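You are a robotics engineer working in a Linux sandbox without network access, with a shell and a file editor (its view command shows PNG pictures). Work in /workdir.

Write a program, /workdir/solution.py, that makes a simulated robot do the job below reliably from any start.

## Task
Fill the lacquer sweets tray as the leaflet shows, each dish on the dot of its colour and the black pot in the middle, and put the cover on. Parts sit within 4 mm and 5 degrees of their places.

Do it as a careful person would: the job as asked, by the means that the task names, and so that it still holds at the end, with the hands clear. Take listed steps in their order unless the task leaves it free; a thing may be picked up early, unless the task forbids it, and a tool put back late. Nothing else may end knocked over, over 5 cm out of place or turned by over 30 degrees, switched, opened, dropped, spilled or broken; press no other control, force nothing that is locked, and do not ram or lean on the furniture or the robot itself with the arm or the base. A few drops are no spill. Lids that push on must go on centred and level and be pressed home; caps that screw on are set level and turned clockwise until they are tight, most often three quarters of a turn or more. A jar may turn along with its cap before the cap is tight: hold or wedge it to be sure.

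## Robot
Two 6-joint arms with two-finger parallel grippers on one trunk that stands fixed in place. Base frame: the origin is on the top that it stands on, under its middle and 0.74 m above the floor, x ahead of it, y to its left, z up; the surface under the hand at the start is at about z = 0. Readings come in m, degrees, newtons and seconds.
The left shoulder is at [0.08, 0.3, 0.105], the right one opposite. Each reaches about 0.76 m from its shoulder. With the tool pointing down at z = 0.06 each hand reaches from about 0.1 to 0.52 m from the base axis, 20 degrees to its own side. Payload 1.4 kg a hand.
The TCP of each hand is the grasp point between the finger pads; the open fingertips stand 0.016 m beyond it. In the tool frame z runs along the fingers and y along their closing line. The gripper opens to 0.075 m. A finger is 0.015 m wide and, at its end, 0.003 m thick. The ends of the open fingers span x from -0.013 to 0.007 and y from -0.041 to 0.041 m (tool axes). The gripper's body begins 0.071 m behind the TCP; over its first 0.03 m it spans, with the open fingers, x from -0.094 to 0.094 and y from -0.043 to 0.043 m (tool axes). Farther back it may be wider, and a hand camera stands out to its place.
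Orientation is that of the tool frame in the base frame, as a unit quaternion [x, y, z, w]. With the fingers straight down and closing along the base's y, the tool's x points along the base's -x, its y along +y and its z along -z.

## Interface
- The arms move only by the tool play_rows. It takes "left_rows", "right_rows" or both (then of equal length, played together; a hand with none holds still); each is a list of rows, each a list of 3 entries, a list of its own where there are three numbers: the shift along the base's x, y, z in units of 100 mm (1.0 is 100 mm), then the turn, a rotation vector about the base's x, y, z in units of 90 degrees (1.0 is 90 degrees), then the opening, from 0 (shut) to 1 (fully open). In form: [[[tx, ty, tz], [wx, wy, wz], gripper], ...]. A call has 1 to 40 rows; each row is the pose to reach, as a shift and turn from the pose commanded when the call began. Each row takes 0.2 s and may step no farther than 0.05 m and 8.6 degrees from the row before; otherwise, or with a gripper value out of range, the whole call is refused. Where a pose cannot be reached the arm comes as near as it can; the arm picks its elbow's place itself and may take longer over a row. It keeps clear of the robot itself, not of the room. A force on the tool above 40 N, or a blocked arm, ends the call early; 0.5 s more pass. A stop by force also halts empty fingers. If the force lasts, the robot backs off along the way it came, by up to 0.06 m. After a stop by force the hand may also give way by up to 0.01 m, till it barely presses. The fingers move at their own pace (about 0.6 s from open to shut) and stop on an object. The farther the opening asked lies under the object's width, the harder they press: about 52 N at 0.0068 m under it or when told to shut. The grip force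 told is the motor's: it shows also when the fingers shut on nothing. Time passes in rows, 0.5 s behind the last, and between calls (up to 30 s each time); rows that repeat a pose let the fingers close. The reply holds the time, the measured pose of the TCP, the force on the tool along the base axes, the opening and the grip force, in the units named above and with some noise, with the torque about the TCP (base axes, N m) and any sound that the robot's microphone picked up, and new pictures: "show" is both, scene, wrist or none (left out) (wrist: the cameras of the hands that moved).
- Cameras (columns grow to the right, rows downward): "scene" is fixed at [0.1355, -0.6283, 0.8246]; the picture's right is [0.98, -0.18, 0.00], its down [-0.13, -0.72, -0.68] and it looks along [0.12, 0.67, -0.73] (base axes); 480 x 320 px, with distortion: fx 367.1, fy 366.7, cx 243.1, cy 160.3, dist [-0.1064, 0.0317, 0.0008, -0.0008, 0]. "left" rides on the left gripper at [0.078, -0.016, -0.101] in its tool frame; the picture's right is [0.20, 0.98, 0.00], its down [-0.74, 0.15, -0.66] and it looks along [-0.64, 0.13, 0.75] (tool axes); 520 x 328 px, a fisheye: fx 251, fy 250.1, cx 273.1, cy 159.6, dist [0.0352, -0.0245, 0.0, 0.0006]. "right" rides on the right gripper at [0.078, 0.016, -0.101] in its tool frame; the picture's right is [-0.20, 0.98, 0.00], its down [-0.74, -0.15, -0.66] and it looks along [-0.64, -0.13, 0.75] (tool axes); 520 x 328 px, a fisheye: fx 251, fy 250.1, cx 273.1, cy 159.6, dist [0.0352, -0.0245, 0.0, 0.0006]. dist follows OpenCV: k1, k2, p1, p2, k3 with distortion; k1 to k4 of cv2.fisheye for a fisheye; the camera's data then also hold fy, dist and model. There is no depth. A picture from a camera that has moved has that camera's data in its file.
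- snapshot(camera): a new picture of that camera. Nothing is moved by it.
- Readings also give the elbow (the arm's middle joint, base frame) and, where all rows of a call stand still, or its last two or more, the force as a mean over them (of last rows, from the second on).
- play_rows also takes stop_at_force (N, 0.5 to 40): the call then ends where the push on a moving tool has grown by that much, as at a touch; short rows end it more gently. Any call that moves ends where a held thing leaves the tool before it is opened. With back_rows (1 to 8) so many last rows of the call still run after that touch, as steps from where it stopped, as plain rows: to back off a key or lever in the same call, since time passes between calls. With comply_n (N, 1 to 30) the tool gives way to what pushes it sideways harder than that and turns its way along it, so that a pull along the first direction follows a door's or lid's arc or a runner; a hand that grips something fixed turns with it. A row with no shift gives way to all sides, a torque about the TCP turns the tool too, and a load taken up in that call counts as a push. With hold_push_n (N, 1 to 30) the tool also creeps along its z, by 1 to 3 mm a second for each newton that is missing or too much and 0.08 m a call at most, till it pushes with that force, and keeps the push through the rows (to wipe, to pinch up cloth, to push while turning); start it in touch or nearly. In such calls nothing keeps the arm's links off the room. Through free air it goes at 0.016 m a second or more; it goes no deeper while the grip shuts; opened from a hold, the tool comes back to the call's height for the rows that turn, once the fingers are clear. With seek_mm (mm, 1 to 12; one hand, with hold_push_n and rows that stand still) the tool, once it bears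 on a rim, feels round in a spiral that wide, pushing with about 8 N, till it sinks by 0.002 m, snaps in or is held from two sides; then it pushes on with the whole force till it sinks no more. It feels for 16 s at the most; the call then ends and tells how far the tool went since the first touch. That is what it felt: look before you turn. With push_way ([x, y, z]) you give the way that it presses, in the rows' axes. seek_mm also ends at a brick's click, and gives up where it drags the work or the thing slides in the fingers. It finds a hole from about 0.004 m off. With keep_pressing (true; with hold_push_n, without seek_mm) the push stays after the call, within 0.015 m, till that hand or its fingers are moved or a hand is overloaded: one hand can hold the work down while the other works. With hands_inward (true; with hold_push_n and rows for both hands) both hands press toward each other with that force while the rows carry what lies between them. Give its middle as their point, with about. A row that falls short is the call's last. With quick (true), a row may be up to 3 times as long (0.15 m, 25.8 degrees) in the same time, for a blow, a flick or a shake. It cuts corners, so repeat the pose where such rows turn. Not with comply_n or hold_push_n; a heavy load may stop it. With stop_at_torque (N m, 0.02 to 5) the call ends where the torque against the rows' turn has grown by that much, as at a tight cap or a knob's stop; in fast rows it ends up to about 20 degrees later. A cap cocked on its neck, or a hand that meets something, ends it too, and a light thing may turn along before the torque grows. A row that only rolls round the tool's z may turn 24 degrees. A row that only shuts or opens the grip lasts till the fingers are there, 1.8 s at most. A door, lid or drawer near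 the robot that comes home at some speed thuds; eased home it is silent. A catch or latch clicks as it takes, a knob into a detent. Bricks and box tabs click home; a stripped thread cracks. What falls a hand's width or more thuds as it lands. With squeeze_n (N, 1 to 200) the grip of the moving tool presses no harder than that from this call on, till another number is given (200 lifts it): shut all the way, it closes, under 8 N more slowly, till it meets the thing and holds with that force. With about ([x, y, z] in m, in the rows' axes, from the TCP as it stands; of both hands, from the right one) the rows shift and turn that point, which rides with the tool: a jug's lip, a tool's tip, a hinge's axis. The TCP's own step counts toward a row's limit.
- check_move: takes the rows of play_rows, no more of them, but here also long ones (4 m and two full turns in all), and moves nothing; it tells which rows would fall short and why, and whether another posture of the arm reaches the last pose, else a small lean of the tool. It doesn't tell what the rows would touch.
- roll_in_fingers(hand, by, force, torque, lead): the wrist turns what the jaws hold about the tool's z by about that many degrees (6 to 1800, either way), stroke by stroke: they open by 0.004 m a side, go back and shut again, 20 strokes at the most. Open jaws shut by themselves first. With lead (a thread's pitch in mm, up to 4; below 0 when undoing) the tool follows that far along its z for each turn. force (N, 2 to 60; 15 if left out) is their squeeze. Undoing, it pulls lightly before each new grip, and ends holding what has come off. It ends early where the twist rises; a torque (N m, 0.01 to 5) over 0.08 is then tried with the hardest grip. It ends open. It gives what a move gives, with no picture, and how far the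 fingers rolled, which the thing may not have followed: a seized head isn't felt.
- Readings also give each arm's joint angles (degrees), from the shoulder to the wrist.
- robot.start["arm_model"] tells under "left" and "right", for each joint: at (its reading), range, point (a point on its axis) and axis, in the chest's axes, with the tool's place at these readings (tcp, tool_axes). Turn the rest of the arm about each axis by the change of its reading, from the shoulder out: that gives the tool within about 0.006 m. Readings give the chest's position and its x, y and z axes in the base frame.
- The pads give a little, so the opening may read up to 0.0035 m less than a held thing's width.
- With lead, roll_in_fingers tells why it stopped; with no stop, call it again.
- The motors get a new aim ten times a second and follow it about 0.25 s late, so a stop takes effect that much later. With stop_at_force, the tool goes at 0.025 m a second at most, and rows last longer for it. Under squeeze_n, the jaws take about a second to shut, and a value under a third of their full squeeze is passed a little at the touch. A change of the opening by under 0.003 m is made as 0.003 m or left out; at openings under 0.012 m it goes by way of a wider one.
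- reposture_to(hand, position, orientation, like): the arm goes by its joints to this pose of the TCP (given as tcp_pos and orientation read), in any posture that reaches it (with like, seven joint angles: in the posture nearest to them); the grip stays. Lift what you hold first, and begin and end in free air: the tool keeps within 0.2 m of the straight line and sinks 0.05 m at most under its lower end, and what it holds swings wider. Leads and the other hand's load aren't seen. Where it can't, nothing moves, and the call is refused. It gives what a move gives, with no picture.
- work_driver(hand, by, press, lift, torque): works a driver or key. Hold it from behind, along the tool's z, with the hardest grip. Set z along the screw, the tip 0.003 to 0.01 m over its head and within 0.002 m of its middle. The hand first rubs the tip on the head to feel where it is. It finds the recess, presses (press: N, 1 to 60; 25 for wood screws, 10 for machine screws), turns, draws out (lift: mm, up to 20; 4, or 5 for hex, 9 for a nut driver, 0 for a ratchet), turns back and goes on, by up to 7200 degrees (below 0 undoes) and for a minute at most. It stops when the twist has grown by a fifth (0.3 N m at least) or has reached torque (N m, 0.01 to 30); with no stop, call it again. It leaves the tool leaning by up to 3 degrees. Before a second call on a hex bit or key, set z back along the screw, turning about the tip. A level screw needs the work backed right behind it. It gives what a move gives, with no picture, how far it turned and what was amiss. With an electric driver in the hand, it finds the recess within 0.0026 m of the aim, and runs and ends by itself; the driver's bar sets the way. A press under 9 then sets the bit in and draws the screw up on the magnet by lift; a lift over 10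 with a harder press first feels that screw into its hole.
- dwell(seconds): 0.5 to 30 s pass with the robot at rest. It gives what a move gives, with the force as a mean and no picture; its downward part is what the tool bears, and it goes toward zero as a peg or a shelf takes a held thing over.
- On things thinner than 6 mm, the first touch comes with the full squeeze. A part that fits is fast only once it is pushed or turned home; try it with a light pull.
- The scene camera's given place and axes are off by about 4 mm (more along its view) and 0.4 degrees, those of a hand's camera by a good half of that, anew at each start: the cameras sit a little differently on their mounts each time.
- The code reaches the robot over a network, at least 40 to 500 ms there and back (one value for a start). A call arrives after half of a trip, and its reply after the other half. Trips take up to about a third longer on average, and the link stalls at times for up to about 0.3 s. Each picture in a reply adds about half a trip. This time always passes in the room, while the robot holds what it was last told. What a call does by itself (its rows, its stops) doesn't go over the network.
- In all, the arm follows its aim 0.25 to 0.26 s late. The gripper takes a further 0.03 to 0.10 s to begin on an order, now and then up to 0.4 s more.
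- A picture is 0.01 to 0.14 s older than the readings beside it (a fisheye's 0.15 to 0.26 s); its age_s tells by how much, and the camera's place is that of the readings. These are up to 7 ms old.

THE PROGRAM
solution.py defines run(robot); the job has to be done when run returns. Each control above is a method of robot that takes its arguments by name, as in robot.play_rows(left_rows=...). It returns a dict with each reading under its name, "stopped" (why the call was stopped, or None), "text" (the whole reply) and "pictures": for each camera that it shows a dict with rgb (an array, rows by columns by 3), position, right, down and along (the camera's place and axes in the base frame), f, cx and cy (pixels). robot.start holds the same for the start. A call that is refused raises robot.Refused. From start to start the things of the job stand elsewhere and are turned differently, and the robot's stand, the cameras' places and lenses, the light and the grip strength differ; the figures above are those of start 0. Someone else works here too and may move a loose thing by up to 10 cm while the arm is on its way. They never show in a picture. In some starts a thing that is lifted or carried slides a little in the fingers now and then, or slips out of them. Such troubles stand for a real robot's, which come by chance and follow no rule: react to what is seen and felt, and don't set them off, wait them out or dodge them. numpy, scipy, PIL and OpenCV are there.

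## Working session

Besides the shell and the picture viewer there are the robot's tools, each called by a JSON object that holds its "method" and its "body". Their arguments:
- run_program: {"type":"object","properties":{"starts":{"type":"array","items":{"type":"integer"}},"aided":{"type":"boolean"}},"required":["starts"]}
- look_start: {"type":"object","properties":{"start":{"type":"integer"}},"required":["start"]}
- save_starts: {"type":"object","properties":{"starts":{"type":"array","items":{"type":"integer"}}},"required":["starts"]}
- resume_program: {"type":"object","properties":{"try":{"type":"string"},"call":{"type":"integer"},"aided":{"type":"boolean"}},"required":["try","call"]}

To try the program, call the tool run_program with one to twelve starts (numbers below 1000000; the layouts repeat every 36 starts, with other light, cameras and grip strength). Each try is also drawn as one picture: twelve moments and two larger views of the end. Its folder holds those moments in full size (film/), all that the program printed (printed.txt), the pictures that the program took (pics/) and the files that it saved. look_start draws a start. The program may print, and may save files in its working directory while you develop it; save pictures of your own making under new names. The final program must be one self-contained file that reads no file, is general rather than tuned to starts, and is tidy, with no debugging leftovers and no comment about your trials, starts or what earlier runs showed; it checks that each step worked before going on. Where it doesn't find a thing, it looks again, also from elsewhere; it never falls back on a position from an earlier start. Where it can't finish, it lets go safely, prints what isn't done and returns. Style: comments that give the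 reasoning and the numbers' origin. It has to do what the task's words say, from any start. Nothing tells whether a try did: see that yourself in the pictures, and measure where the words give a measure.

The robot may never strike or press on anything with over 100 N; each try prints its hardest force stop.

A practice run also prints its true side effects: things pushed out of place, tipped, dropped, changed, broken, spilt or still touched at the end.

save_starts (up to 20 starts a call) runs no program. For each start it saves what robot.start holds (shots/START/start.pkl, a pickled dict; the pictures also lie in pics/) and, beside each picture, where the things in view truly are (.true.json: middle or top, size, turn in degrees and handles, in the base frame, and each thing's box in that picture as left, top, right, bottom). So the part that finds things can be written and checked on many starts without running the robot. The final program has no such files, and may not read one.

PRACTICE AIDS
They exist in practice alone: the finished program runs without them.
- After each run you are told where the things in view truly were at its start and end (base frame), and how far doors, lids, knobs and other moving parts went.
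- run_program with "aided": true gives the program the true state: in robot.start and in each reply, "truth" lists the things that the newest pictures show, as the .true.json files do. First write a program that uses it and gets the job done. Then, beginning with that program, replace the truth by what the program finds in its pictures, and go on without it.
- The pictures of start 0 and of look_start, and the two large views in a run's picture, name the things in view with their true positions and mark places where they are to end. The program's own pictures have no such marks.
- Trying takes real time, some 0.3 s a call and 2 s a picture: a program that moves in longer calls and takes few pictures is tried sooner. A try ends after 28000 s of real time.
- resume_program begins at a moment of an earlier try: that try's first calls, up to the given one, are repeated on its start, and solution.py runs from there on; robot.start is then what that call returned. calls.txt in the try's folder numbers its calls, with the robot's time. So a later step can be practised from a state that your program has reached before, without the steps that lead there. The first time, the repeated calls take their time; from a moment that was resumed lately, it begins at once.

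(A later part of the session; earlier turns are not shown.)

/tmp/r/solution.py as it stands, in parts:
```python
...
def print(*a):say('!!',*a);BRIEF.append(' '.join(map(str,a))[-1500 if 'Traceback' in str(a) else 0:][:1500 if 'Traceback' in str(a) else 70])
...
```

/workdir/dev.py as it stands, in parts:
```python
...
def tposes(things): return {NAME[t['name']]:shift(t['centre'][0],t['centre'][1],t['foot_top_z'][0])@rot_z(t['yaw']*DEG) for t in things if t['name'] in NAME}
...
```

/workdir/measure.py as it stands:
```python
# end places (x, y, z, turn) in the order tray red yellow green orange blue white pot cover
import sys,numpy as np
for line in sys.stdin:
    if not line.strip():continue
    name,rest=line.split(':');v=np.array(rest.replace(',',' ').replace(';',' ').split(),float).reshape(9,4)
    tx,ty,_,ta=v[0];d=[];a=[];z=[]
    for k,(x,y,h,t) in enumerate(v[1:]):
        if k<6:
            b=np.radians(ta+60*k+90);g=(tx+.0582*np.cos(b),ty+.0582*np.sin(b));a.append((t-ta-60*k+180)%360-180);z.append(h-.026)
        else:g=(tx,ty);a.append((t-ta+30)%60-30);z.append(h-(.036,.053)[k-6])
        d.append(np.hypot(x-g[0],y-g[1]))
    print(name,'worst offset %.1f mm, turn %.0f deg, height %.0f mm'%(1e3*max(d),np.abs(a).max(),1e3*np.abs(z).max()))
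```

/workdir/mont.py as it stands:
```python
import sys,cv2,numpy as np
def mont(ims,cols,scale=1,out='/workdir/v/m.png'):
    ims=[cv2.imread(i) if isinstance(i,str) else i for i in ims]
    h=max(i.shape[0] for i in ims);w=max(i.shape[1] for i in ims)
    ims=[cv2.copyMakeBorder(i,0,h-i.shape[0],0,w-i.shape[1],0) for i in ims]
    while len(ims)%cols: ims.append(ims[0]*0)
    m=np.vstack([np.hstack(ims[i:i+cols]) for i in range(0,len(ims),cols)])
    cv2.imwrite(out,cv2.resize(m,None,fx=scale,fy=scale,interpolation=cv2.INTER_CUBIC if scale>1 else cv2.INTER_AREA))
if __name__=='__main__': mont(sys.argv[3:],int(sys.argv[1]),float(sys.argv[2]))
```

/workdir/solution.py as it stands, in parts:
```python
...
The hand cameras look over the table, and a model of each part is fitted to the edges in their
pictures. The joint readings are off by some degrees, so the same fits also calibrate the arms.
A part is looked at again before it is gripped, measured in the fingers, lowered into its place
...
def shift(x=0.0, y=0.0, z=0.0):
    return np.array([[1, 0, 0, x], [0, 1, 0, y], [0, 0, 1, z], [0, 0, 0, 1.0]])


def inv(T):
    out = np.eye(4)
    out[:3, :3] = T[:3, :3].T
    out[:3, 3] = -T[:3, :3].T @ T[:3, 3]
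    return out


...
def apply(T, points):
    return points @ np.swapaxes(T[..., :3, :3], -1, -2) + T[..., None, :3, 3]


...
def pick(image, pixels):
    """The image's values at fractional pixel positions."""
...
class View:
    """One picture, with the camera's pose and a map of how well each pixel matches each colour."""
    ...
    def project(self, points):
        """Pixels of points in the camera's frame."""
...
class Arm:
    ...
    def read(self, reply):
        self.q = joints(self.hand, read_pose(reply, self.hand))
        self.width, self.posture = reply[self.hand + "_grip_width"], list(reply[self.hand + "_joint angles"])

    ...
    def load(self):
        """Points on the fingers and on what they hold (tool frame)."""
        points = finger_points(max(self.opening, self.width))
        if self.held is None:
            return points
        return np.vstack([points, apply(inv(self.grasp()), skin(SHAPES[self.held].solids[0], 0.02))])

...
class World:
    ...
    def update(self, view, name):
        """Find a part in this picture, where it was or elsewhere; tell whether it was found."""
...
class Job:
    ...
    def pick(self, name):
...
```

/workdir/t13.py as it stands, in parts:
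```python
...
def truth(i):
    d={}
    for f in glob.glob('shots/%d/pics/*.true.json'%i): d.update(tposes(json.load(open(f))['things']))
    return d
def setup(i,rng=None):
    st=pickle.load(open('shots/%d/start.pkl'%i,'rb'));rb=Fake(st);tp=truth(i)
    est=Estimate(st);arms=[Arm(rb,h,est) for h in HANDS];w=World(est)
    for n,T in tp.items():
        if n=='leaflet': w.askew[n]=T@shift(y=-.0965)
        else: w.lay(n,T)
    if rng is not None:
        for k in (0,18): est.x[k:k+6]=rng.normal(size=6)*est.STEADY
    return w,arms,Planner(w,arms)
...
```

View /workdir/runs/028_start1019/film.png

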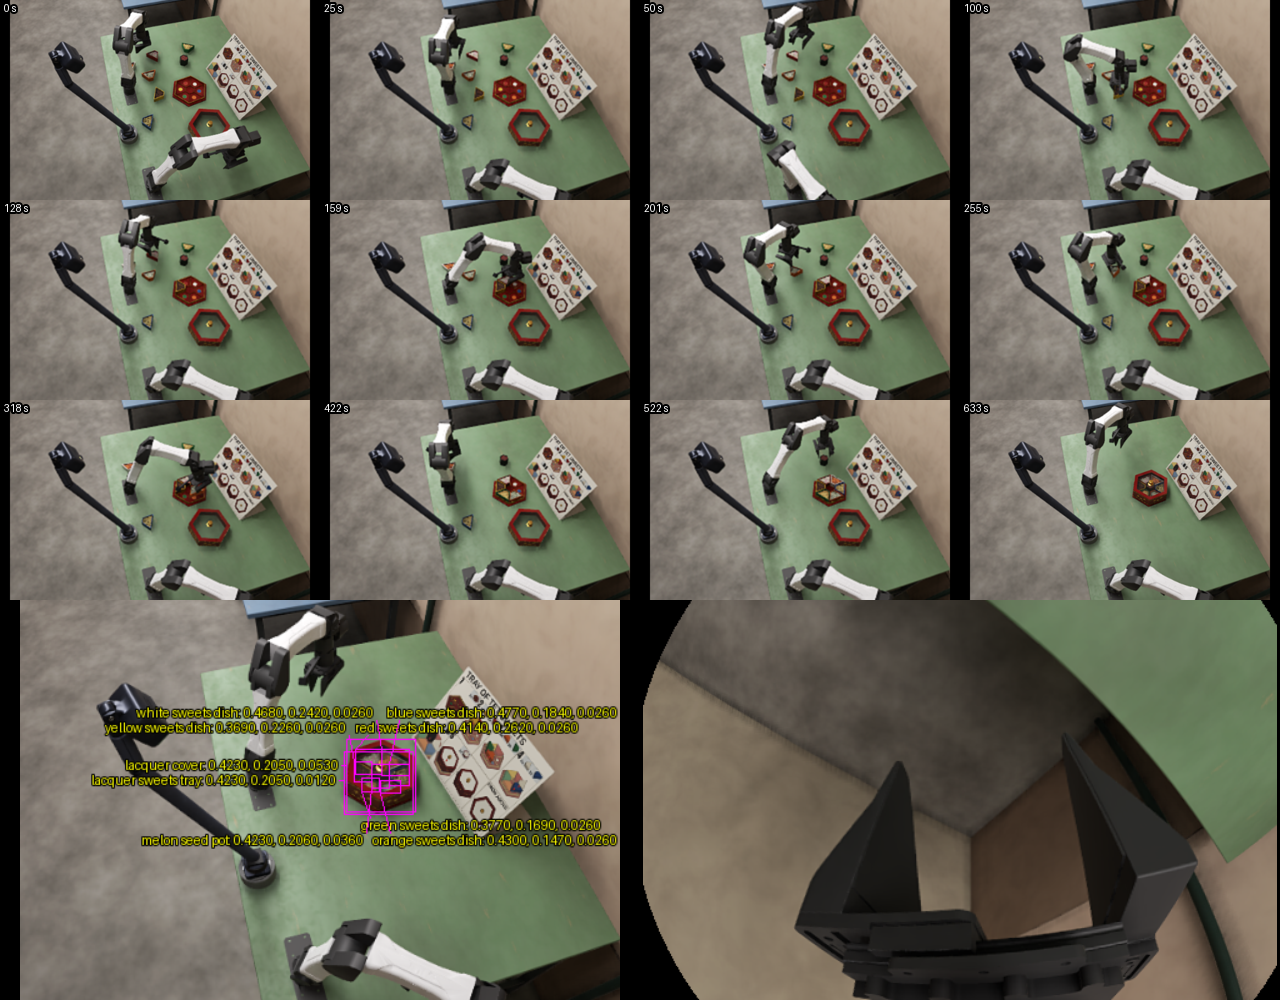

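{"method": "run_program", "body": {"starts": [2018,2024,2030,2036,2042,2048]}}

```text
start 2018: the program ran to its end; ended at 611 s after 346 calls; force stops 0; side effects: none; picture: runs/029_start2018/film.png
truly, at the start (base frame, m): lacquer sweets tray middle [0.294, 0.206, 0.012], turned -84.0 degrees; red sweets dish middle [0.487, 0.278, 0.018], turned -8.0 degrees; yellow sweets dish middle [0.104, 0.025, 0.018], turned -96.0 degrees; green sweets dish middle [0.471, 0.592, 0.018], turned -123.0 degrees; orange sweets dish middle [0.426, 0.408, 0.018], turned 67.0 degrees; blue sweets dish middle [0.152, -0.164, 0.018], turned 118.0 degrees; white sweets dish middle [0.189, 0.479, 0.018], turned -81.0 degrees; melon seed pot middle [0.295, 0.474, 0.028], turned 85.0 degrees; lacquer cover middle [0.48, -0.102, 0.045], turned -124.0 degrees; leaflet middle [0.679, 0.289, 0.133], turned -86.0 degrees
truly, at the end (base frame, m): lacquer sweets tray middle [0.294, 0.206, 0.012], turned -84.0 degrees; red sweets dish middle [0.352, 0.214, 0.026], turned -84.0 degrees; yellow sweets dish middle [0.316, 0.26, 0.026], turned -24.0 degrees; green sweets dish middle [0.26, 0.253, 0.026], turned 37.0 degrees; orange sweets dish middle [0.236, 0.2, 0.026], turned 97.0 degrees; blue sweets dish middle [0.27, 0.154, 0.026], turned 157.0 degrees; white sweets dish middle [0.327, 0.159, 0.026], turned -144.0 degrees; melon seed pot middle [0.294, 0.207, 0.036], turned -144.0 degrees; lacquer cover middle [0.294, 0.206, 0.053], turned 156.0 degrees; leaflet middle [0.679, 0.289, 0.133], turned -86.0 degrees
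yellow: something was in the way
The tray is filled and covered.

start 2024: the program ran to its end; ended at 483 s after 300 calls; force stops 0; side effects: none; picture: runs/029_start2024/film.png
truly, at the start (base frame, m): lacquer sweets tray middle [0.409, 0.147, 0.012], turned -175.0 degrees; red sweets dish middle [0.297, 0.469, 0.018], turned 171.0 degrees; yellow sweets dish middle [0.428, -0.04, 0.018], turned -114.0 degrees; green sweets dish middle [0.347, 0.355, 0.018], turned 122.0 degrees; orange sweets dish middle [0.492, 0.494, 0.018], turned -102.0 degrees; blue sweets dish middle [0.093, -0.091, 0.018], turned 168.0 degrees; white sweets dish middle [0.159, 0.212, 0.018], turned -110.0 degrees; melon seed pot middle [0.575, 0.383, 0.028], turned 7.0 degrees; lacquer cover middle [0.405, -0.273, 0.045], turned 84.0 degrees
truly, at the end (base frame, m): lacquer sweets tray middle [0.409, 0.147, 0.012], turned -175.0 degrees; red sweets dish middle [0.413, 0.088, 0.026], turned -176.0 degrees; yellow sweets dish middle [0.461, 0.121, 0.026], turned -116.0 degrees; green sweets dish middle [0.456, 0.181, 0.026], turned -55.0 degrees; orange sweets dish middle [0.404, 0.204, 0.026], turned 5.0 degrees; blue sweets dish middle [0.357, 0.171, 0.026], turned 65.0 degrees; white sweets dish middle [0.361, 0.115, 0.026], turned 124.0 degrees; melon seed pot middle [0.409, 0.148, 0.036], turned 125.0 degrees; lacquer cover middle [0.409, 0.148, 0.053], turned -115.0 degrees
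The tray is filled and covered.

start 2030: the program ran to its end; ended at 518 s after 344 calls; force stops 0; side effects: none; picture: runs/029_start2030/film.png
truly, at the start (base frame, m): lacquer sweets tray middle [0.437, 0.019, 0.012], turned 2.0 degrees; red sweets dish middle [0.124, 0.061, 0.018], turned -105.0 degrees; yellow sweets dish middle [0.235, 0.018, 0.018], turned -56.0 degrees; green sweets dish middle [0.398, 0.441, 0.018], turned 106.0 degrees; orange sweets dish middle [0.505, 0.356, 0.018], turned 73.0 degrees; blue sweets dish middle [0.296, -0.378, 0.018], turned -57.0 degrees; white sweets dish middle [0.269, 0.362, 0.018], turned 109.0 degrees; melon seed pot middle [0.42, 0.196, 0.028], turned -68.0 degrees; lacquer cover middle [0.597, -0.273, 0.045], turned 172.0 degrees; leaflet middle [0.722, 0.097, 0.133], turned -75.0 degrees
truly, at the end (base frame, m): lacquer sweets tray middle [0.437, 0.019, 0.012], turned 2.0 degrees; red sweets dish middle [0.434, 0.078, 0.026], turned 1.0 degrees; yellow sweets dish middle [0.386, 0.048, 0.026], turned 62.0 degrees; green sweets dish middle [0.387, -0.01, 0.026], turned 122.0 degrees; orange sweets dish middle [0.438, -0.038, 0.026], turned -179.0 degrees; blue sweets dish middle [0.488, -0.008, 0.026], turned -119.0 degrees; white sweets dish middle [0.486, 0.05, 0.026], turned -58.0 degrees; melon seed pot middle [0.436, 0.019, 0.036], turned -59.0 degrees; lacquer cover middle [0.436, 0.019, 0.053], turned -119.0 degrees
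orange: the orange has moved
blue: something was in the way
The tray is filled and covered.

start 2036: the program ran to its end; ended at 515 s after 338 calls; force stops 0; side effects: none; picture: runs/029_start2036/film.png
truly, at the start (base frame, m): lacquer sweets tray middle [0.458, -0.231, 0.012], turned 178.0 degrees; red sweets dish middle [0.247, -0.282, 0.018], turned -9.0 degrees; yellow sweets dish middle [0.254, -0.104, 0.018], turned -23.0 degrees; green sweets dish middle [0.348, 0.106, 0.018], turned 166.0 degrees; orange sweets dish middle [0.442, -0.02, 0.018], turned 141.0 degrees; blue sweets dish middle [0.269, -0.562, 0.018], turned 146.0 degrees; white sweets dish middle [0.12, 0.107, 0.018], turned 96.0 degrees; melon seed pot middle [0.516, 0.113, 0.028], turned 151.0 degrees; lacquer cover middle [0.461, -0.516, 0.045], turned -95.0 degrees; leaflet middle [0.738, -0.166, 0.133], turned -98.0 degrees
truly, at the end (base frame, m): lacquer sweets tray middle [0.458, -0.231, 0.012], turned 178.0 degrees; red sweets dish middle [0.455, -0.29, 0.026], turned 178.0 degrees; yellow sweets dish middle [0.507, -0.263, 0.026], turned -122.0 degrees; green sweets dish middle [0.51, -0.204, 0.026], turned -62.0 degrees; orange sweets dish middle [0.459, -0.174, 0.026], turned -2.0 degrees; blue sweets dish middle [0.409, -0.201, 0.026], turned 58.0 degrees; white sweets dish middle [0.407, -0.259, 0.026], turned 118.0 degrees; melon seed pot middle [0.457, -0.232, 0.036], turned -62.0 degrees; lacquer cover middle [0.458, -0.232, 0.053], turned -62.0 degrees
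The tray is filled and covered.

start 2042: the program ran to its end; ended at 487 s after 309 calls; force stops 0; side effects: none; picture: runs/029_start2042/film.png
truly, at the start (base frame, m): lacquer sweets tray middle [0.355, 0.191, 0.012], turned -90.0 degrees; red sweets dish middle [0.147, 0.143, 0.018], turned 94.0 degrees; yellow sweets dish middle [0.297, -0.01, 0.018], turned 52.0 degrees; green sweets dish middle [0.128, 0.457, 0.018], turned -67.0 degrees; orange sweets dish middle [0.327, 0.427, 0.018], turned -68.0 degrees; blue sweets dish middle [0.196, -0.164, 0.018], turned -91.0 degrees; white sweets dish middle [0.498, 0.432, 0.018], turned -141.0 degrees; melon seed pot middle [0.531, 0.196, 0.028], turned 44.0 degrees; lacquer cover middle [0.513, -0.2, 0.045], turned 87.0 degrees; leaflet middle [0.731, 0.195, 0.133], turned -95.0 degrees
truly, at the end (base frame, m): lacquer sweets tray middle [0.355, 0.191, 0.012], turned -90.0 degrees; red sweets dish middle [0.413, 0.191, 0.026], turned -90.0 degrees; yellow sweets dish middle [0.386, 0.241, 0.026], turned -30.0 degrees; green sweets dish middle [0.325, 0.241, 0.026], turned 30.0 degrees; orange sweets dish middle [0.297, 0.192, 0.026], turned 90.0 degrees; blue sweets dish middle [0.326, 0.142, 0.026], turned 150.0 degrees; white sweets dish middle [0.384, 0.14, 0.026], turned -150.0 degrees; melon seed pot middle [0.356, 0.191, 0.036], turned -31.0 degrees; lacquer cover middle [0.355, 0.192, 0.053], turned 29.0 degrees
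yellow: the yellow has moved
yellow: it slipped out of the fingers
yellow: it is in its place after all
The tray is filled and covered.

start 2048: the program ran to its end; ended at 498 s after 263 calls; force stops 0; side effects: none; picture: runs/029_start2048/film.png
truly, at the start (base frame, m): lacquer sweets tray middle [0.2, -0.02, 0.012], turned 90.0 degrees; red sweets dish middle [0.492, 0.017, 0.018], turned -96.0 degrees; yellow sweets dish middle [0.234, -0.212, 0.018], turned -39.0 degrees; green sweets dish middle [0.523, 0.237, 0.018], turned 1.0 degrees; orange sweets dish middle [0.243, 0.247, 0.018], turned 84.0 degrees; blue sweets dish middle [0.212, -0.388, 0.018], turned -33.0 degrees; white sweets dish middle [0.38, 0.251, 0.018], turned 38.0 degrees; melon seed pot middle [0.379, 0.119, 0.028], turned -52.0 degrees; lacquer cover middle [0.461, -0.279, 0.045], turned 106.0 degrees; leaflet middle [0.715, 0.006, 0.133], turned -87.0 degrees
truly, at the end (base frame, m): lacquer sweets tray middle [0.2, -0.02, 0.012], turned 90.0 degrees; red sweets dish middle [0.141, -0.021, 0.026], turned 91.0 degrees; yellow sweets dish middle [0.171, -0.071, 0.026], turned 151.0 degrees; green sweets dish middle [0.23, -0.069, 0.026], turned -150.0 degrees; orange sweets dish middle [0.257, -0.019, 0.026], turned -90.0 degrees; blue sweets dish middle [0.228, 0.031, 0.026], turned -29.0 degrees; white sweets dish middle [0.169, 0.03, 0.026], turned 31.0 degrees; melon seed pot middle [0.199, -0.021, 0.036], turned -30.0 degrees; lacquer cover middle [0.199, -0.021, 0.053], turned -29.0 degrees
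green: the green has moved
The tray is filled and covered.
```

```bash
cd /workdir; cat > t72.py <<'E'
exec(open('dev.py').read())
import json
tiles=[]
for i in range(36):
    d={}
    for f in glob.glob('shots/%d/pics/*.true.json'%i): d.update(tposes(json.load(open(f))['things']))
    if 'leaflet' not in d:continue
    st=pickle.load(open('shots/%d/start.pkl'%i,'rb'));v=View(st['pictures']['scene']);T=d['leaflet']@shift(y=-.0965)
    u,w=np.meshgrid(np.linspace(-.22,.22,260),np.linspace(1.03,-.03,185))
    P=np.stack([u,w*.134,w*.265],-1).reshape(-1,3)
    im=pick(v.rgb,v.project(apply(inv(v.pose)@T,P))).reshape(185,260,3).astype(np.uint8)[...,::-1].copy()
    tiles.append(cv2.putText(im,str(i),(3,15),0,.5,(0,0,255),2))
print(len(tiles));tiles+=[0*tiles[0]]*(-len(tiles)%6)
cv2.imwrite('v/a.png',np.vstack([np.hstack(tiles[k:k+6]) for k in range(0,len(tiles),6)]))
E
cp solution.py /tmp/keep.py; python3 t72.py; cmp solution.py sol_final_1.py && echo same
```

```text
34
same
```

```bash
cd /workdir && cat >> ends.txt <<'E'
2018: .294 .206 .012 -84; .352 .214 .026 -84; .316 .26 .026 -24; .26 .253 .026 37; .236 .2 .026 97; .27 .154 .026 157; .327 .159 .026 -144; .294 .207 .036 -144; .294 .206 .053 156
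2024: .409 .147 .012 -175; .413 .088 .026 -176; .461 .121 .026 -116; .456 .181 .026 -55; .404 .204 .026 5; .357 .171 .026 65; .361 .115 .026 124; .409 .148 .036 125; .409 .148 .053 -115
2030: .437 .019 .012 2; .434 .078 .026 1; .386 .048 .026 62; .387 -.01 .026 122; .438 -.038 .026 -179; .488 -.008 .026 -119; .486 .05 .026 -58; .436 .019 .036 -59; .436 .019 .053 -119
2036: .458 -.231 .012 178; .455 -.29 .026 178; .507 -.263 .026 -122; .51 -.204 .026 -62; .459 -.174 .026 -2; .409 -.201 .026 58; .407 -.259 .026 118; .457 -.232 .036 -62; .458 -.232 .053 -62
2042: .355 .191 .012 -90; .413 .191 .026 -90; .386 .241 .026 -30; .325 .241 .026 30; .297 .192 .026 90; .326 .142 .026 150; .384 .14 .026 -150; .356 .191 .036 -31; .355 .192 .053 29
2048: .2 -.02 .012 90; .141 -.021 .026 91; .171 -.071 .026 151; .23 -.069 .026 -150; .257 -.019 .026 -90; .228 .031 .026 -29; .169 .03 .026 31; .199 -.021 .036 -30; .199 -.021 .053 -29
E
python3 measure.py < ends.txt | tail -6; for s in 2018 2030; do echo == $s; grep -n -i -E 'stop|force|reach' runs/029_start$s/calls.txt | grep -v 'stop_at_force' | head -5; done; head -c 600 runs/029_start2018/calls.txt
```

```text
2018 worst offset 1.9 mm, turn 1 deg, height 0 mm
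2024 worst offset 1.6 mm, turn 1 deg, height 0 mm
2030 worst offset 2.0 mm, turn 1 deg, height 0 mm
2036 worst offset 1.6 mm, turn 0 deg, height 0 mm
2042 worst offset 1.9 mm, turn 1 deg, height 0 mm
2048 worst offset 1.9 mm, turn 1 deg, height 0 mm
== 2018
== 2030
1 2.9 s play_rows
2 3.9 s reposture_to
3 5.6 s play_rows
4 6.6 s reposture_to
5 6.9 s snapshot
6 10.2 s play_rows
7 10.5 s snapshot
8 13.5 s play_rows
9 13.8 s snapshot
10 16.4 s play_rows
11 16.8 s snapshot
12 19.5 s play_rows
13 19.8 s snapshot
14 22.4 s play_rows
15 22.7 s snapshot
16 25.6 s play_rows
17 25.9 s snapshot
18 27.5 s play_rows
19 30.6 s play_rows
20 30.9 s snapshot
21 34.1 s play_rows
22 34.4 s snapshot
23 37.5 s play_rows
24 37.8 s snapshot
25 40.5 s play_rows
26 40.8 s snapshot
27 43.4 s play_rows
28 43.8 s snapshot
29 46.4 s play_rows
30 46.7 s snapshot
31 49.6 s play_rows
3
```

View /workdir/v/a.png

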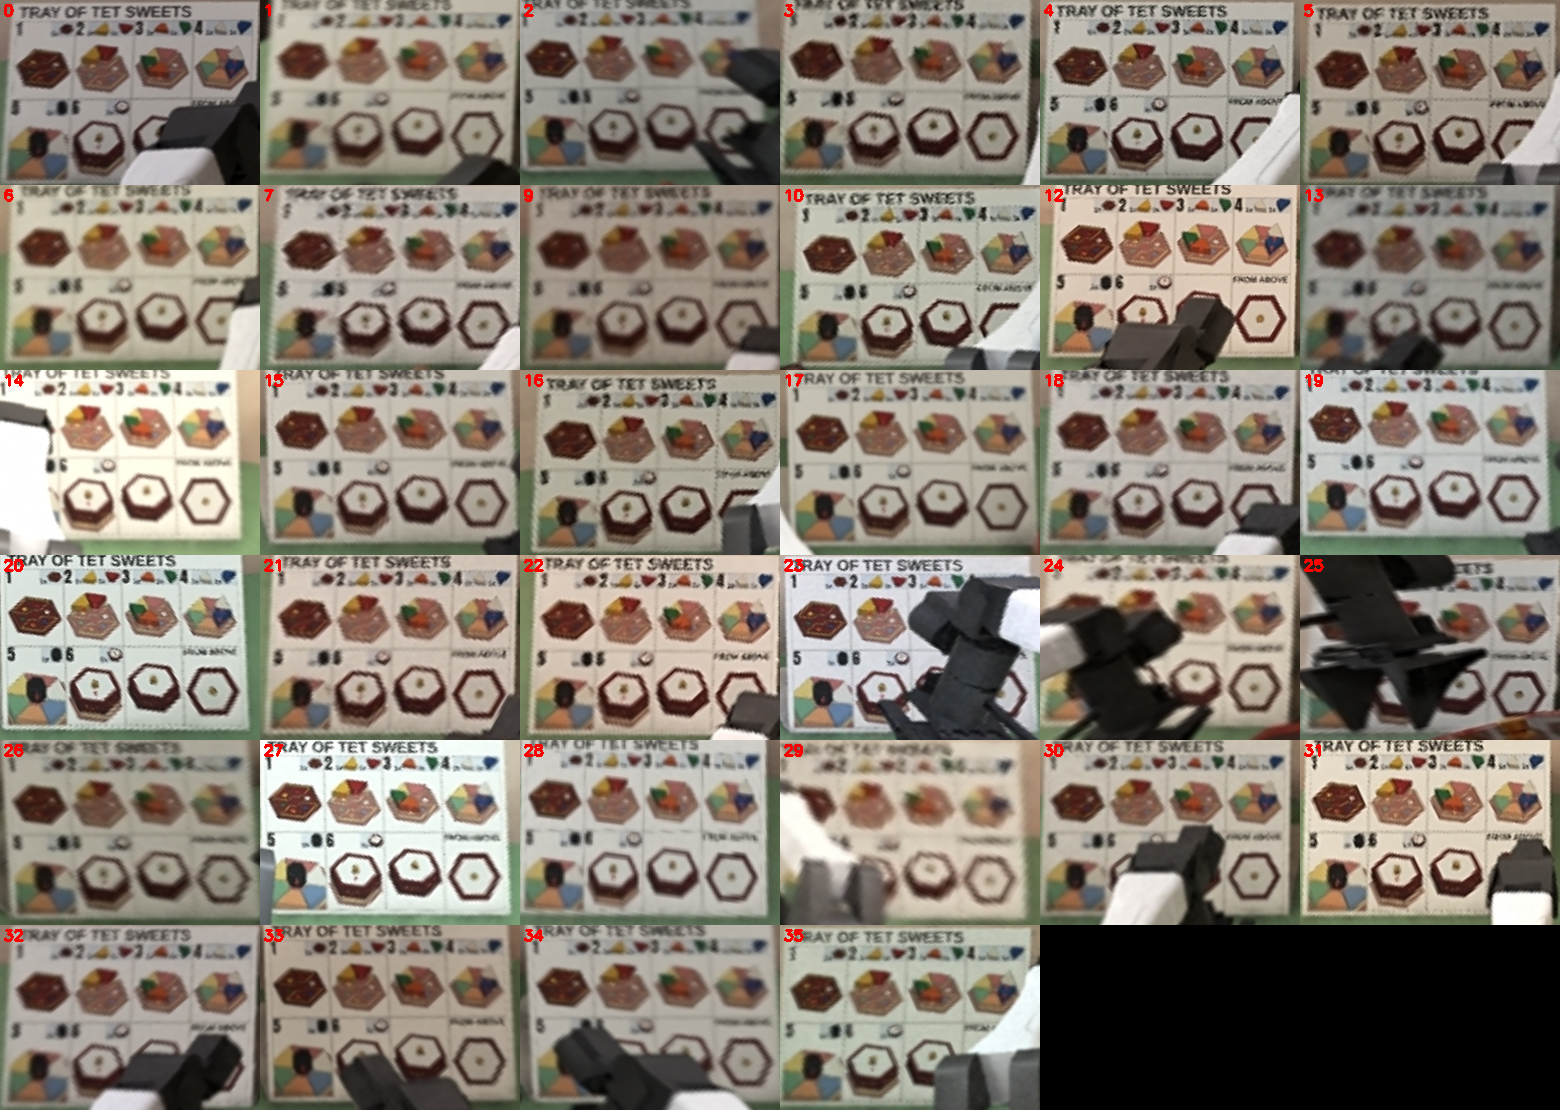

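{"method": "run_program", "body": {"starts": [3024,3030,3036,3042,3048,3054]}}

```text
start 3024: the program ran to its end; ended at 992 s after 1093 calls; force stops 0; side effects: none; picture: runs/030_start3024/film.png
truly, at the start (base frame, m): lacquer sweets tray middle [0.349, 0.096, 0.012], turned -87.0 degrees; red sweets dish middle [0.184, 0.213, 0.018], turned -88.0 degrees; yellow sweets dish middle [0.142, 0.032, 0.018], turned 138.0 degrees; green sweets dish middle [0.294, 0.319, 0.018], turned -100.0 degrees; orange sweets dish middle [0.44, 0.314, 0.018], turned -154.0 degrees; blue sweets dish middle [0.068, -0.151, 0.018], turned 24.0 degrees; white sweets dish middle [0.183, 0.416, 0.018], turned -77.0 degrees; melon seed pot middle [0.55, 0.141, 0.028], turned -99.0 degrees; lacquer cover middle [0.4, -0.198, 0.045], turned -112.0 degrees; leaflet middle [0.706, 0.05, 0.133], turned -93.0 degrees
truly, at the end (base frame, m): lacquer sweets tray middle [0.349, 0.096, 0.012], turned -87.0 degrees; red sweets dish middle [0.407, 0.101, 0.026], turned -87.0 degrees; yellow sweets dish middle [0.375, 0.148, 0.026], turned -26.0 degrees; green sweets dish middle [0.317, 0.144, 0.026], turned 33.0 degrees; orange sweets dish middle [0.291, 0.094, 0.026], turned 94.0 degrees; blue sweets dish middle [0.032, -0.167, 0.018], turned 19.0 degrees; white sweets dish middle [0.38, 0.047, 0.026], turned -147.0 degrees; melon seed pot middle [0.55, 0.141, 0.028], turned -99.0 degrees; lacquer cover middle [0.442, -0.152, 0.045], turned -111.0 degrees
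blue: no grip reaches both the part and its place
blue: right hand out of reach, approached as far as the arm can
blue: the fingers did not close on the part
blue: it slipped out of the fingers
blue: it slipped out of the fingers
blue: it slipped out of the fingers
blue: the fingers did not close on the part
blue: something was in the way
blue: no grip reaches both the part and its place
blue: no grip reaches both the part and its place
blue: no grip reaches both the part and its place
blue: no grip reaches both the part and its place
blue: no grip reaches both the part and its place
blue: no grip reaches both the part and its place
Not in place: blue, pot, cover

start 3030: the program ran to its end; ended at 503 s after 308 calls; force stops 0; side effects: none; picture: runs/030_start3030/film.png
truly, at the start (base frame, m): lacquer sweets tray middle [0.434, -0.026, 0.012], turned 88.0 degrees; red sweets dish middle [0.499, 0.218, 0.018], turned -102.0 degrees; yellow sweets dish middle [0.118, -0.12, 0.018], turned -41.0 degrees; green sweets dish middle [0.461, 0.321, 0.018], turned -171.0 degrees; orange sweets dish middle [0.301, 0.256, 0.018], turned -1.0 degrees; blue sweets dish middle [0.294, -0.261, 0.018], turned -141.0 degrees; white sweets dish middle [0.201, 0.369, 0.018], turned 162.0 degrees; melon seed pot middle [0.101, 0.111, 0.028], turned -161.0 degrees; lacquer cover middle [0.472, -0.4, 0.045], turned 86.0 degrees; leaflet middle [0.728, 0.045, 0.133], turned -98.0 degrees
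truly, at the end (base frame, m): lacquer sweets tray middle [0.434, -0.026, 0.012], turned 88.0 degrees; red sweets dish middle [0.376, -0.023, 0.026], turned 87.0 degrees; yellow sweets dish middle [0.404, -0.076, 0.026], turned 147.0 degrees; green sweets dish middle [0.46, -0.078, 0.026], turned -152.0 degrees; orange sweets dish middle [0.492, -0.029, 0.026], turned -91.0 degrees; blue sweets dish middle [0.465, 0.023, 0.026], turned -32.0 degrees; white sweets dish middle [0.407, 0.026, 0.026], turned 27.0 degrees; lacquer cover middle [0.433, -0.027, 0.053], turned -152.0 degrees
orange: the tray is no longer there
blue: the blue has moved
pot: the grip is out of reach
The tray is filled and covered.

start 3036: the program ran to its end; ended at 394 s after 260 calls; force stops 0; side effects: none; picture: runs/030_start3036/film.png
truly, at the start (base frame, m): lacquer sweets tray middle [0.338, 0.013, 0.012], turned -87.0 degrees; red sweets dish middle [0.575, 0.245, 0.018], turned -18.0 degrees; yellow sweets dish middle [0.151, 0.045, 0.018], turned 2.0 degrees; green sweets dish middle [0.33, 0.279, 0.018], turned -45.0 degrees; orange sweets dish middle [0.518, 0.115, 0.018], turned 118.0 degrees; blue sweets dish middle [0.188, -0.234, 0.018], turned 104.0 degrees; white sweets dish middle [0.187, 0.432, 0.018], turned -12.0 degrees; melon seed pot middle [0.469, 0.236, 0.028], turned -112.0 degrees; lacquer cover middle [0.416, -0.298, 0.045], turned -82.0 degrees; leaflet middle [0.732, -0.091, 0.133], turned -86.0 degrees
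truly, at the end (base frame, m): lacquer sweets tray middle [0.338, 0.013, 0.012], turned -87.0 degrees; red sweets dish middle [0.396, 0.018, 0.026], turned -87.0 degrees; yellow sweets dish middle [0.364, 0.064, 0.026], turned -26.0 degrees; green sweets dish middle [0.306, 0.062, 0.026], turned 34.0 degrees; orange sweets dish middle [0.28, 0.01, 0.026], turned 93.0 degrees; blue sweets dish middle [0.312, -0.04, 0.026], turned 153.0 degrees; white sweets dish middle [0.37, -0.036, 0.026], turned -146.0 degrees; melon seed pot middle [0.337, 0.014, 0.036], turned 34.0 degrees; lacquer cover middle [0.338, 0.014, 0.053], turned 33.0 degrees
The tray is filled and covered.

start 3042: the program ran to its end; ended at 396 s after 243 calls; force stops 0; side effects: none; picture: runs/030_start3042/film.png
truly, at the start (base frame, m): lacquer sweets tray middle [0.326, 0.089, 0.012], turned -94.0 degrees; red sweets dish middle [0.249, 0.285, 0.018], turned 1.0 degrees; yellow sweets dish middle [0.296, -0.161, 0.018], turned -41.0 degrees; green sweets dish middle [0.384, 0.356, 0.018], turned -56.0 degrees; orange sweets dish middle [0.138, 0.461, 0.018], turned 151.0 degrees; blue sweets dish middle [0.196, -0.309, 0.018], turned 166.0 degrees; white sweets dish middle [0.278, 0.4, 0.018], turned 106.0 degrees; melon seed pot middle [0.509, 0.105, 0.028], turned 70.0 degrees; lacquer cover middle [0.529, -0.265, 0.045], turned -126.0 degrees; leaflet middle [0.721, 0.155, 0.133], turned -84.0 degrees
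truly, at the end (base frame, m): lacquer sweets tray middle [0.325, 0.089, 0.012], turned -94.0 degrees; red sweets dish middle [0.383, 0.085, 0.026], turned -94.0 degrees; yellow sweets dish middle [0.358, 0.138, 0.026], turned -35.0 degrees; green sweets dish middle [0.299, 0.142, 0.026], turned 26.0 degrees; orange sweets dish middle [0.267, 0.095, 0.026], turned 85.0 degrees; blue sweets dish middle [0.291, 0.042, 0.026], turned 146.0 degrees; white sweets dish middle [0.35, 0.036, 0.026], turned -155.0 degrees; melon seed pot middle [0.325, 0.089, 0.036], turned 146.0 degrees; lacquer cover middle [0.326, 0.09, 0.053], turned -95.0 degrees
The tray is filled and covered.

start 3048: the program ran to its end; ended at 481 s after 295 calls; force stops 0; side effects: none; picture: runs/030_start3048/film.png
truly, at the start (base frame, m): lacquer sweets tray middle [0.37, -0.119, 0.012], turned -90.0 degrees; red sweets dish middle [0.578, 0.21, 0.018], turned 114.0 degrees; yellow sweets dish middle [0.257, -0.381, 0.018], turned 29.0 degrees; green sweets dish middle [0.477, 0.341, 0.018], turned 143.0 degrees; orange sweets dish middle [0.265, 0.081, 0.018], turned 81.0 degrees; blue sweets dish middle [0.237, -0.491, 0.018], turned 91.0 degrees; white sweets dish middle [0.154, 0.1, 0.018], turned 105.0 degrees; melon seed pot middle [0.555, -0.125, 0.028], turned -33.0 degrees; lacquer cover middle [0.483, -0.407, 0.045], turned -83.0 degrees; leaflet middle [0.745, -0.103, 0.133], turned -94.0 degrees
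truly, at the end (base frame, m): lacquer sweets tray middle [0.37, -0.119, 0.012], turned -90.0 degrees; red sweets dish middle [0.427, -0.119, 0.026], turned -90.0 degrees; yellow sweets dish middle [0.398, -0.068, 0.026], turned -29.0 degrees; green sweets dish middle [0.341, -0.068, 0.026], turned 30.0 degrees; orange sweets dish middle [0.311, -0.121, 0.026], turned 90.0 degrees; blue sweets dish middle [0.34, -0.169, 0.026], turned 150.0 degrees; white sweets dish middle [0.398, -0.169, 0.026], turned -150.0 degrees; melon seed pot middle [0.369, -0.119, 0.036], turned 32.0 degrees; lacquer cover middle [0.368, -0.12, 0.053], turned -30.0 degrees
The tray is filled and covered.

start 3054: the program ran to its end; ended at 550 s after 290 calls; force stops 0; side effects: none; picture: runs/030_start3054/film.png
truly, at the start (base frame, m): lacquer sweets tray middle [0.36, -0.003, 0.012], turned -89.0 degrees; red sweets dish middle [0.347, 0.189, 0.018], turned -42.0 degrees; yellow sweets dish middle [0.175, -0.174, 0.018], turned -158.0 degrees; green sweets dish middle [0.54, 0.181, 0.018], turned 121.0 degrees; orange sweets dish middle [0.357, 0.322, 0.018], turned -22.0 degrees; blue sweets dish middle [0.211, -0.402, 0.018], turned -17.0 degrees; white sweets dish middle [0.225, 0.208, 0.018], turned -111.0 degrees; melon seed pot middle [0.537, -0.026, 0.028], turned -173.0 degrees; lacquer cover middle [0.44, -0.352, 0.045], turned 109.0 degrees; leaflet middle [0.72, -0.139, 0.133], turned -89.0 degrees
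truly, at the end (base frame, m): lacquer sweets tray middle [0.36, -0.003, 0.012], turned -89.0 degrees; red sweets dish middle [0.418, -0.001, 0.026], turned -89.0 degrees; yellow sweets dish middle [0.388, 0.048, 0.026], turned -28.0 degrees; green sweets dish middle [0.33, 0.047, 0.026], turned 31.0 degrees; orange sweets dish middle [0.303, -0.005, 0.026], turned 91.0 degrees; blue sweets dish middle [0.332, -0.055, 0.026], turned 151.0 degrees; white sweets dish middle [0.389, -0.054, 0.026], turned -149.0 degrees; melon seed pot middle [0.36, -0.003, 0.036], turned 150.0 degrees; lacquer cover middle [0.36, -0.004, 0.053], turned -149.0 degrees
The tray is filled and covered.
```

```bash
cd /workdir && for s in 2018 2030; do echo == $s; grep -n -E 'dwell|check_move' runs/029_start$s/calls.txt | awk '{printf "%s@%s:%s ",$1,$2,$4}' | sed 's/[0-9]*:\([0-9]*@\)/\1/g'; echo; done; ls runs/029_start2018/pics | grep png | sed -n 14,40p | tr '\n' ' '
```

```text
== 2018
35@78.7:check_move 43@93.0:check_move 44@93.3:check_move 45@93.7:check_move 46@94.0:check_move 47@94.3:check_move 48@94.6:check_move 51@103.0:check_move 62@124.1:check_move 63@124.5:check_move 72@145.9:check_move 100@191.7:check_move 126@230.7:check_move 153@275.1:check_move 168@300.0:check_move 169@300.3:check_move 177@315.0:check_move 205@362.8:check_move 234@408.4:check_move 266@459.9:check_move 294@514.4:check_move 306@534.6:check_move 307@535.0:check_move 318@556.7:check_move 
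== 2030
35@68.3:check_move 61@104.9:check_move 88@143.6:check_move 98@158.4:check_move 99@158.5:check_move 110@180.3:check_move 115@190.5:check_move 146@231.8:check_move 175@269.6:check_move 186@287.3:check_move 187@287.4:check_move 196@299.8:check_move 229@344.9:check_move 239@357.7:check_move 240@357.9:check_move 248@371.6:check_move 267@405.2:dwell 284@428.4:check_move 314@469.9:check_move 
032_right.png 035_right.png 037_right.png 040_right.png 041_scene.png 047_left.png 049_left.png 066_right.png 068_right.png 074_right.png 080_right.png 086_right.png 091_left.png 094_left.png 100_left.png 103_left.png 106_left.png 111_left.png 117_left.png 120_left.png 124_left.png 126_left.png 130_left.png 134_left.png 137_left.png 141_left.png 146_left.png 
```

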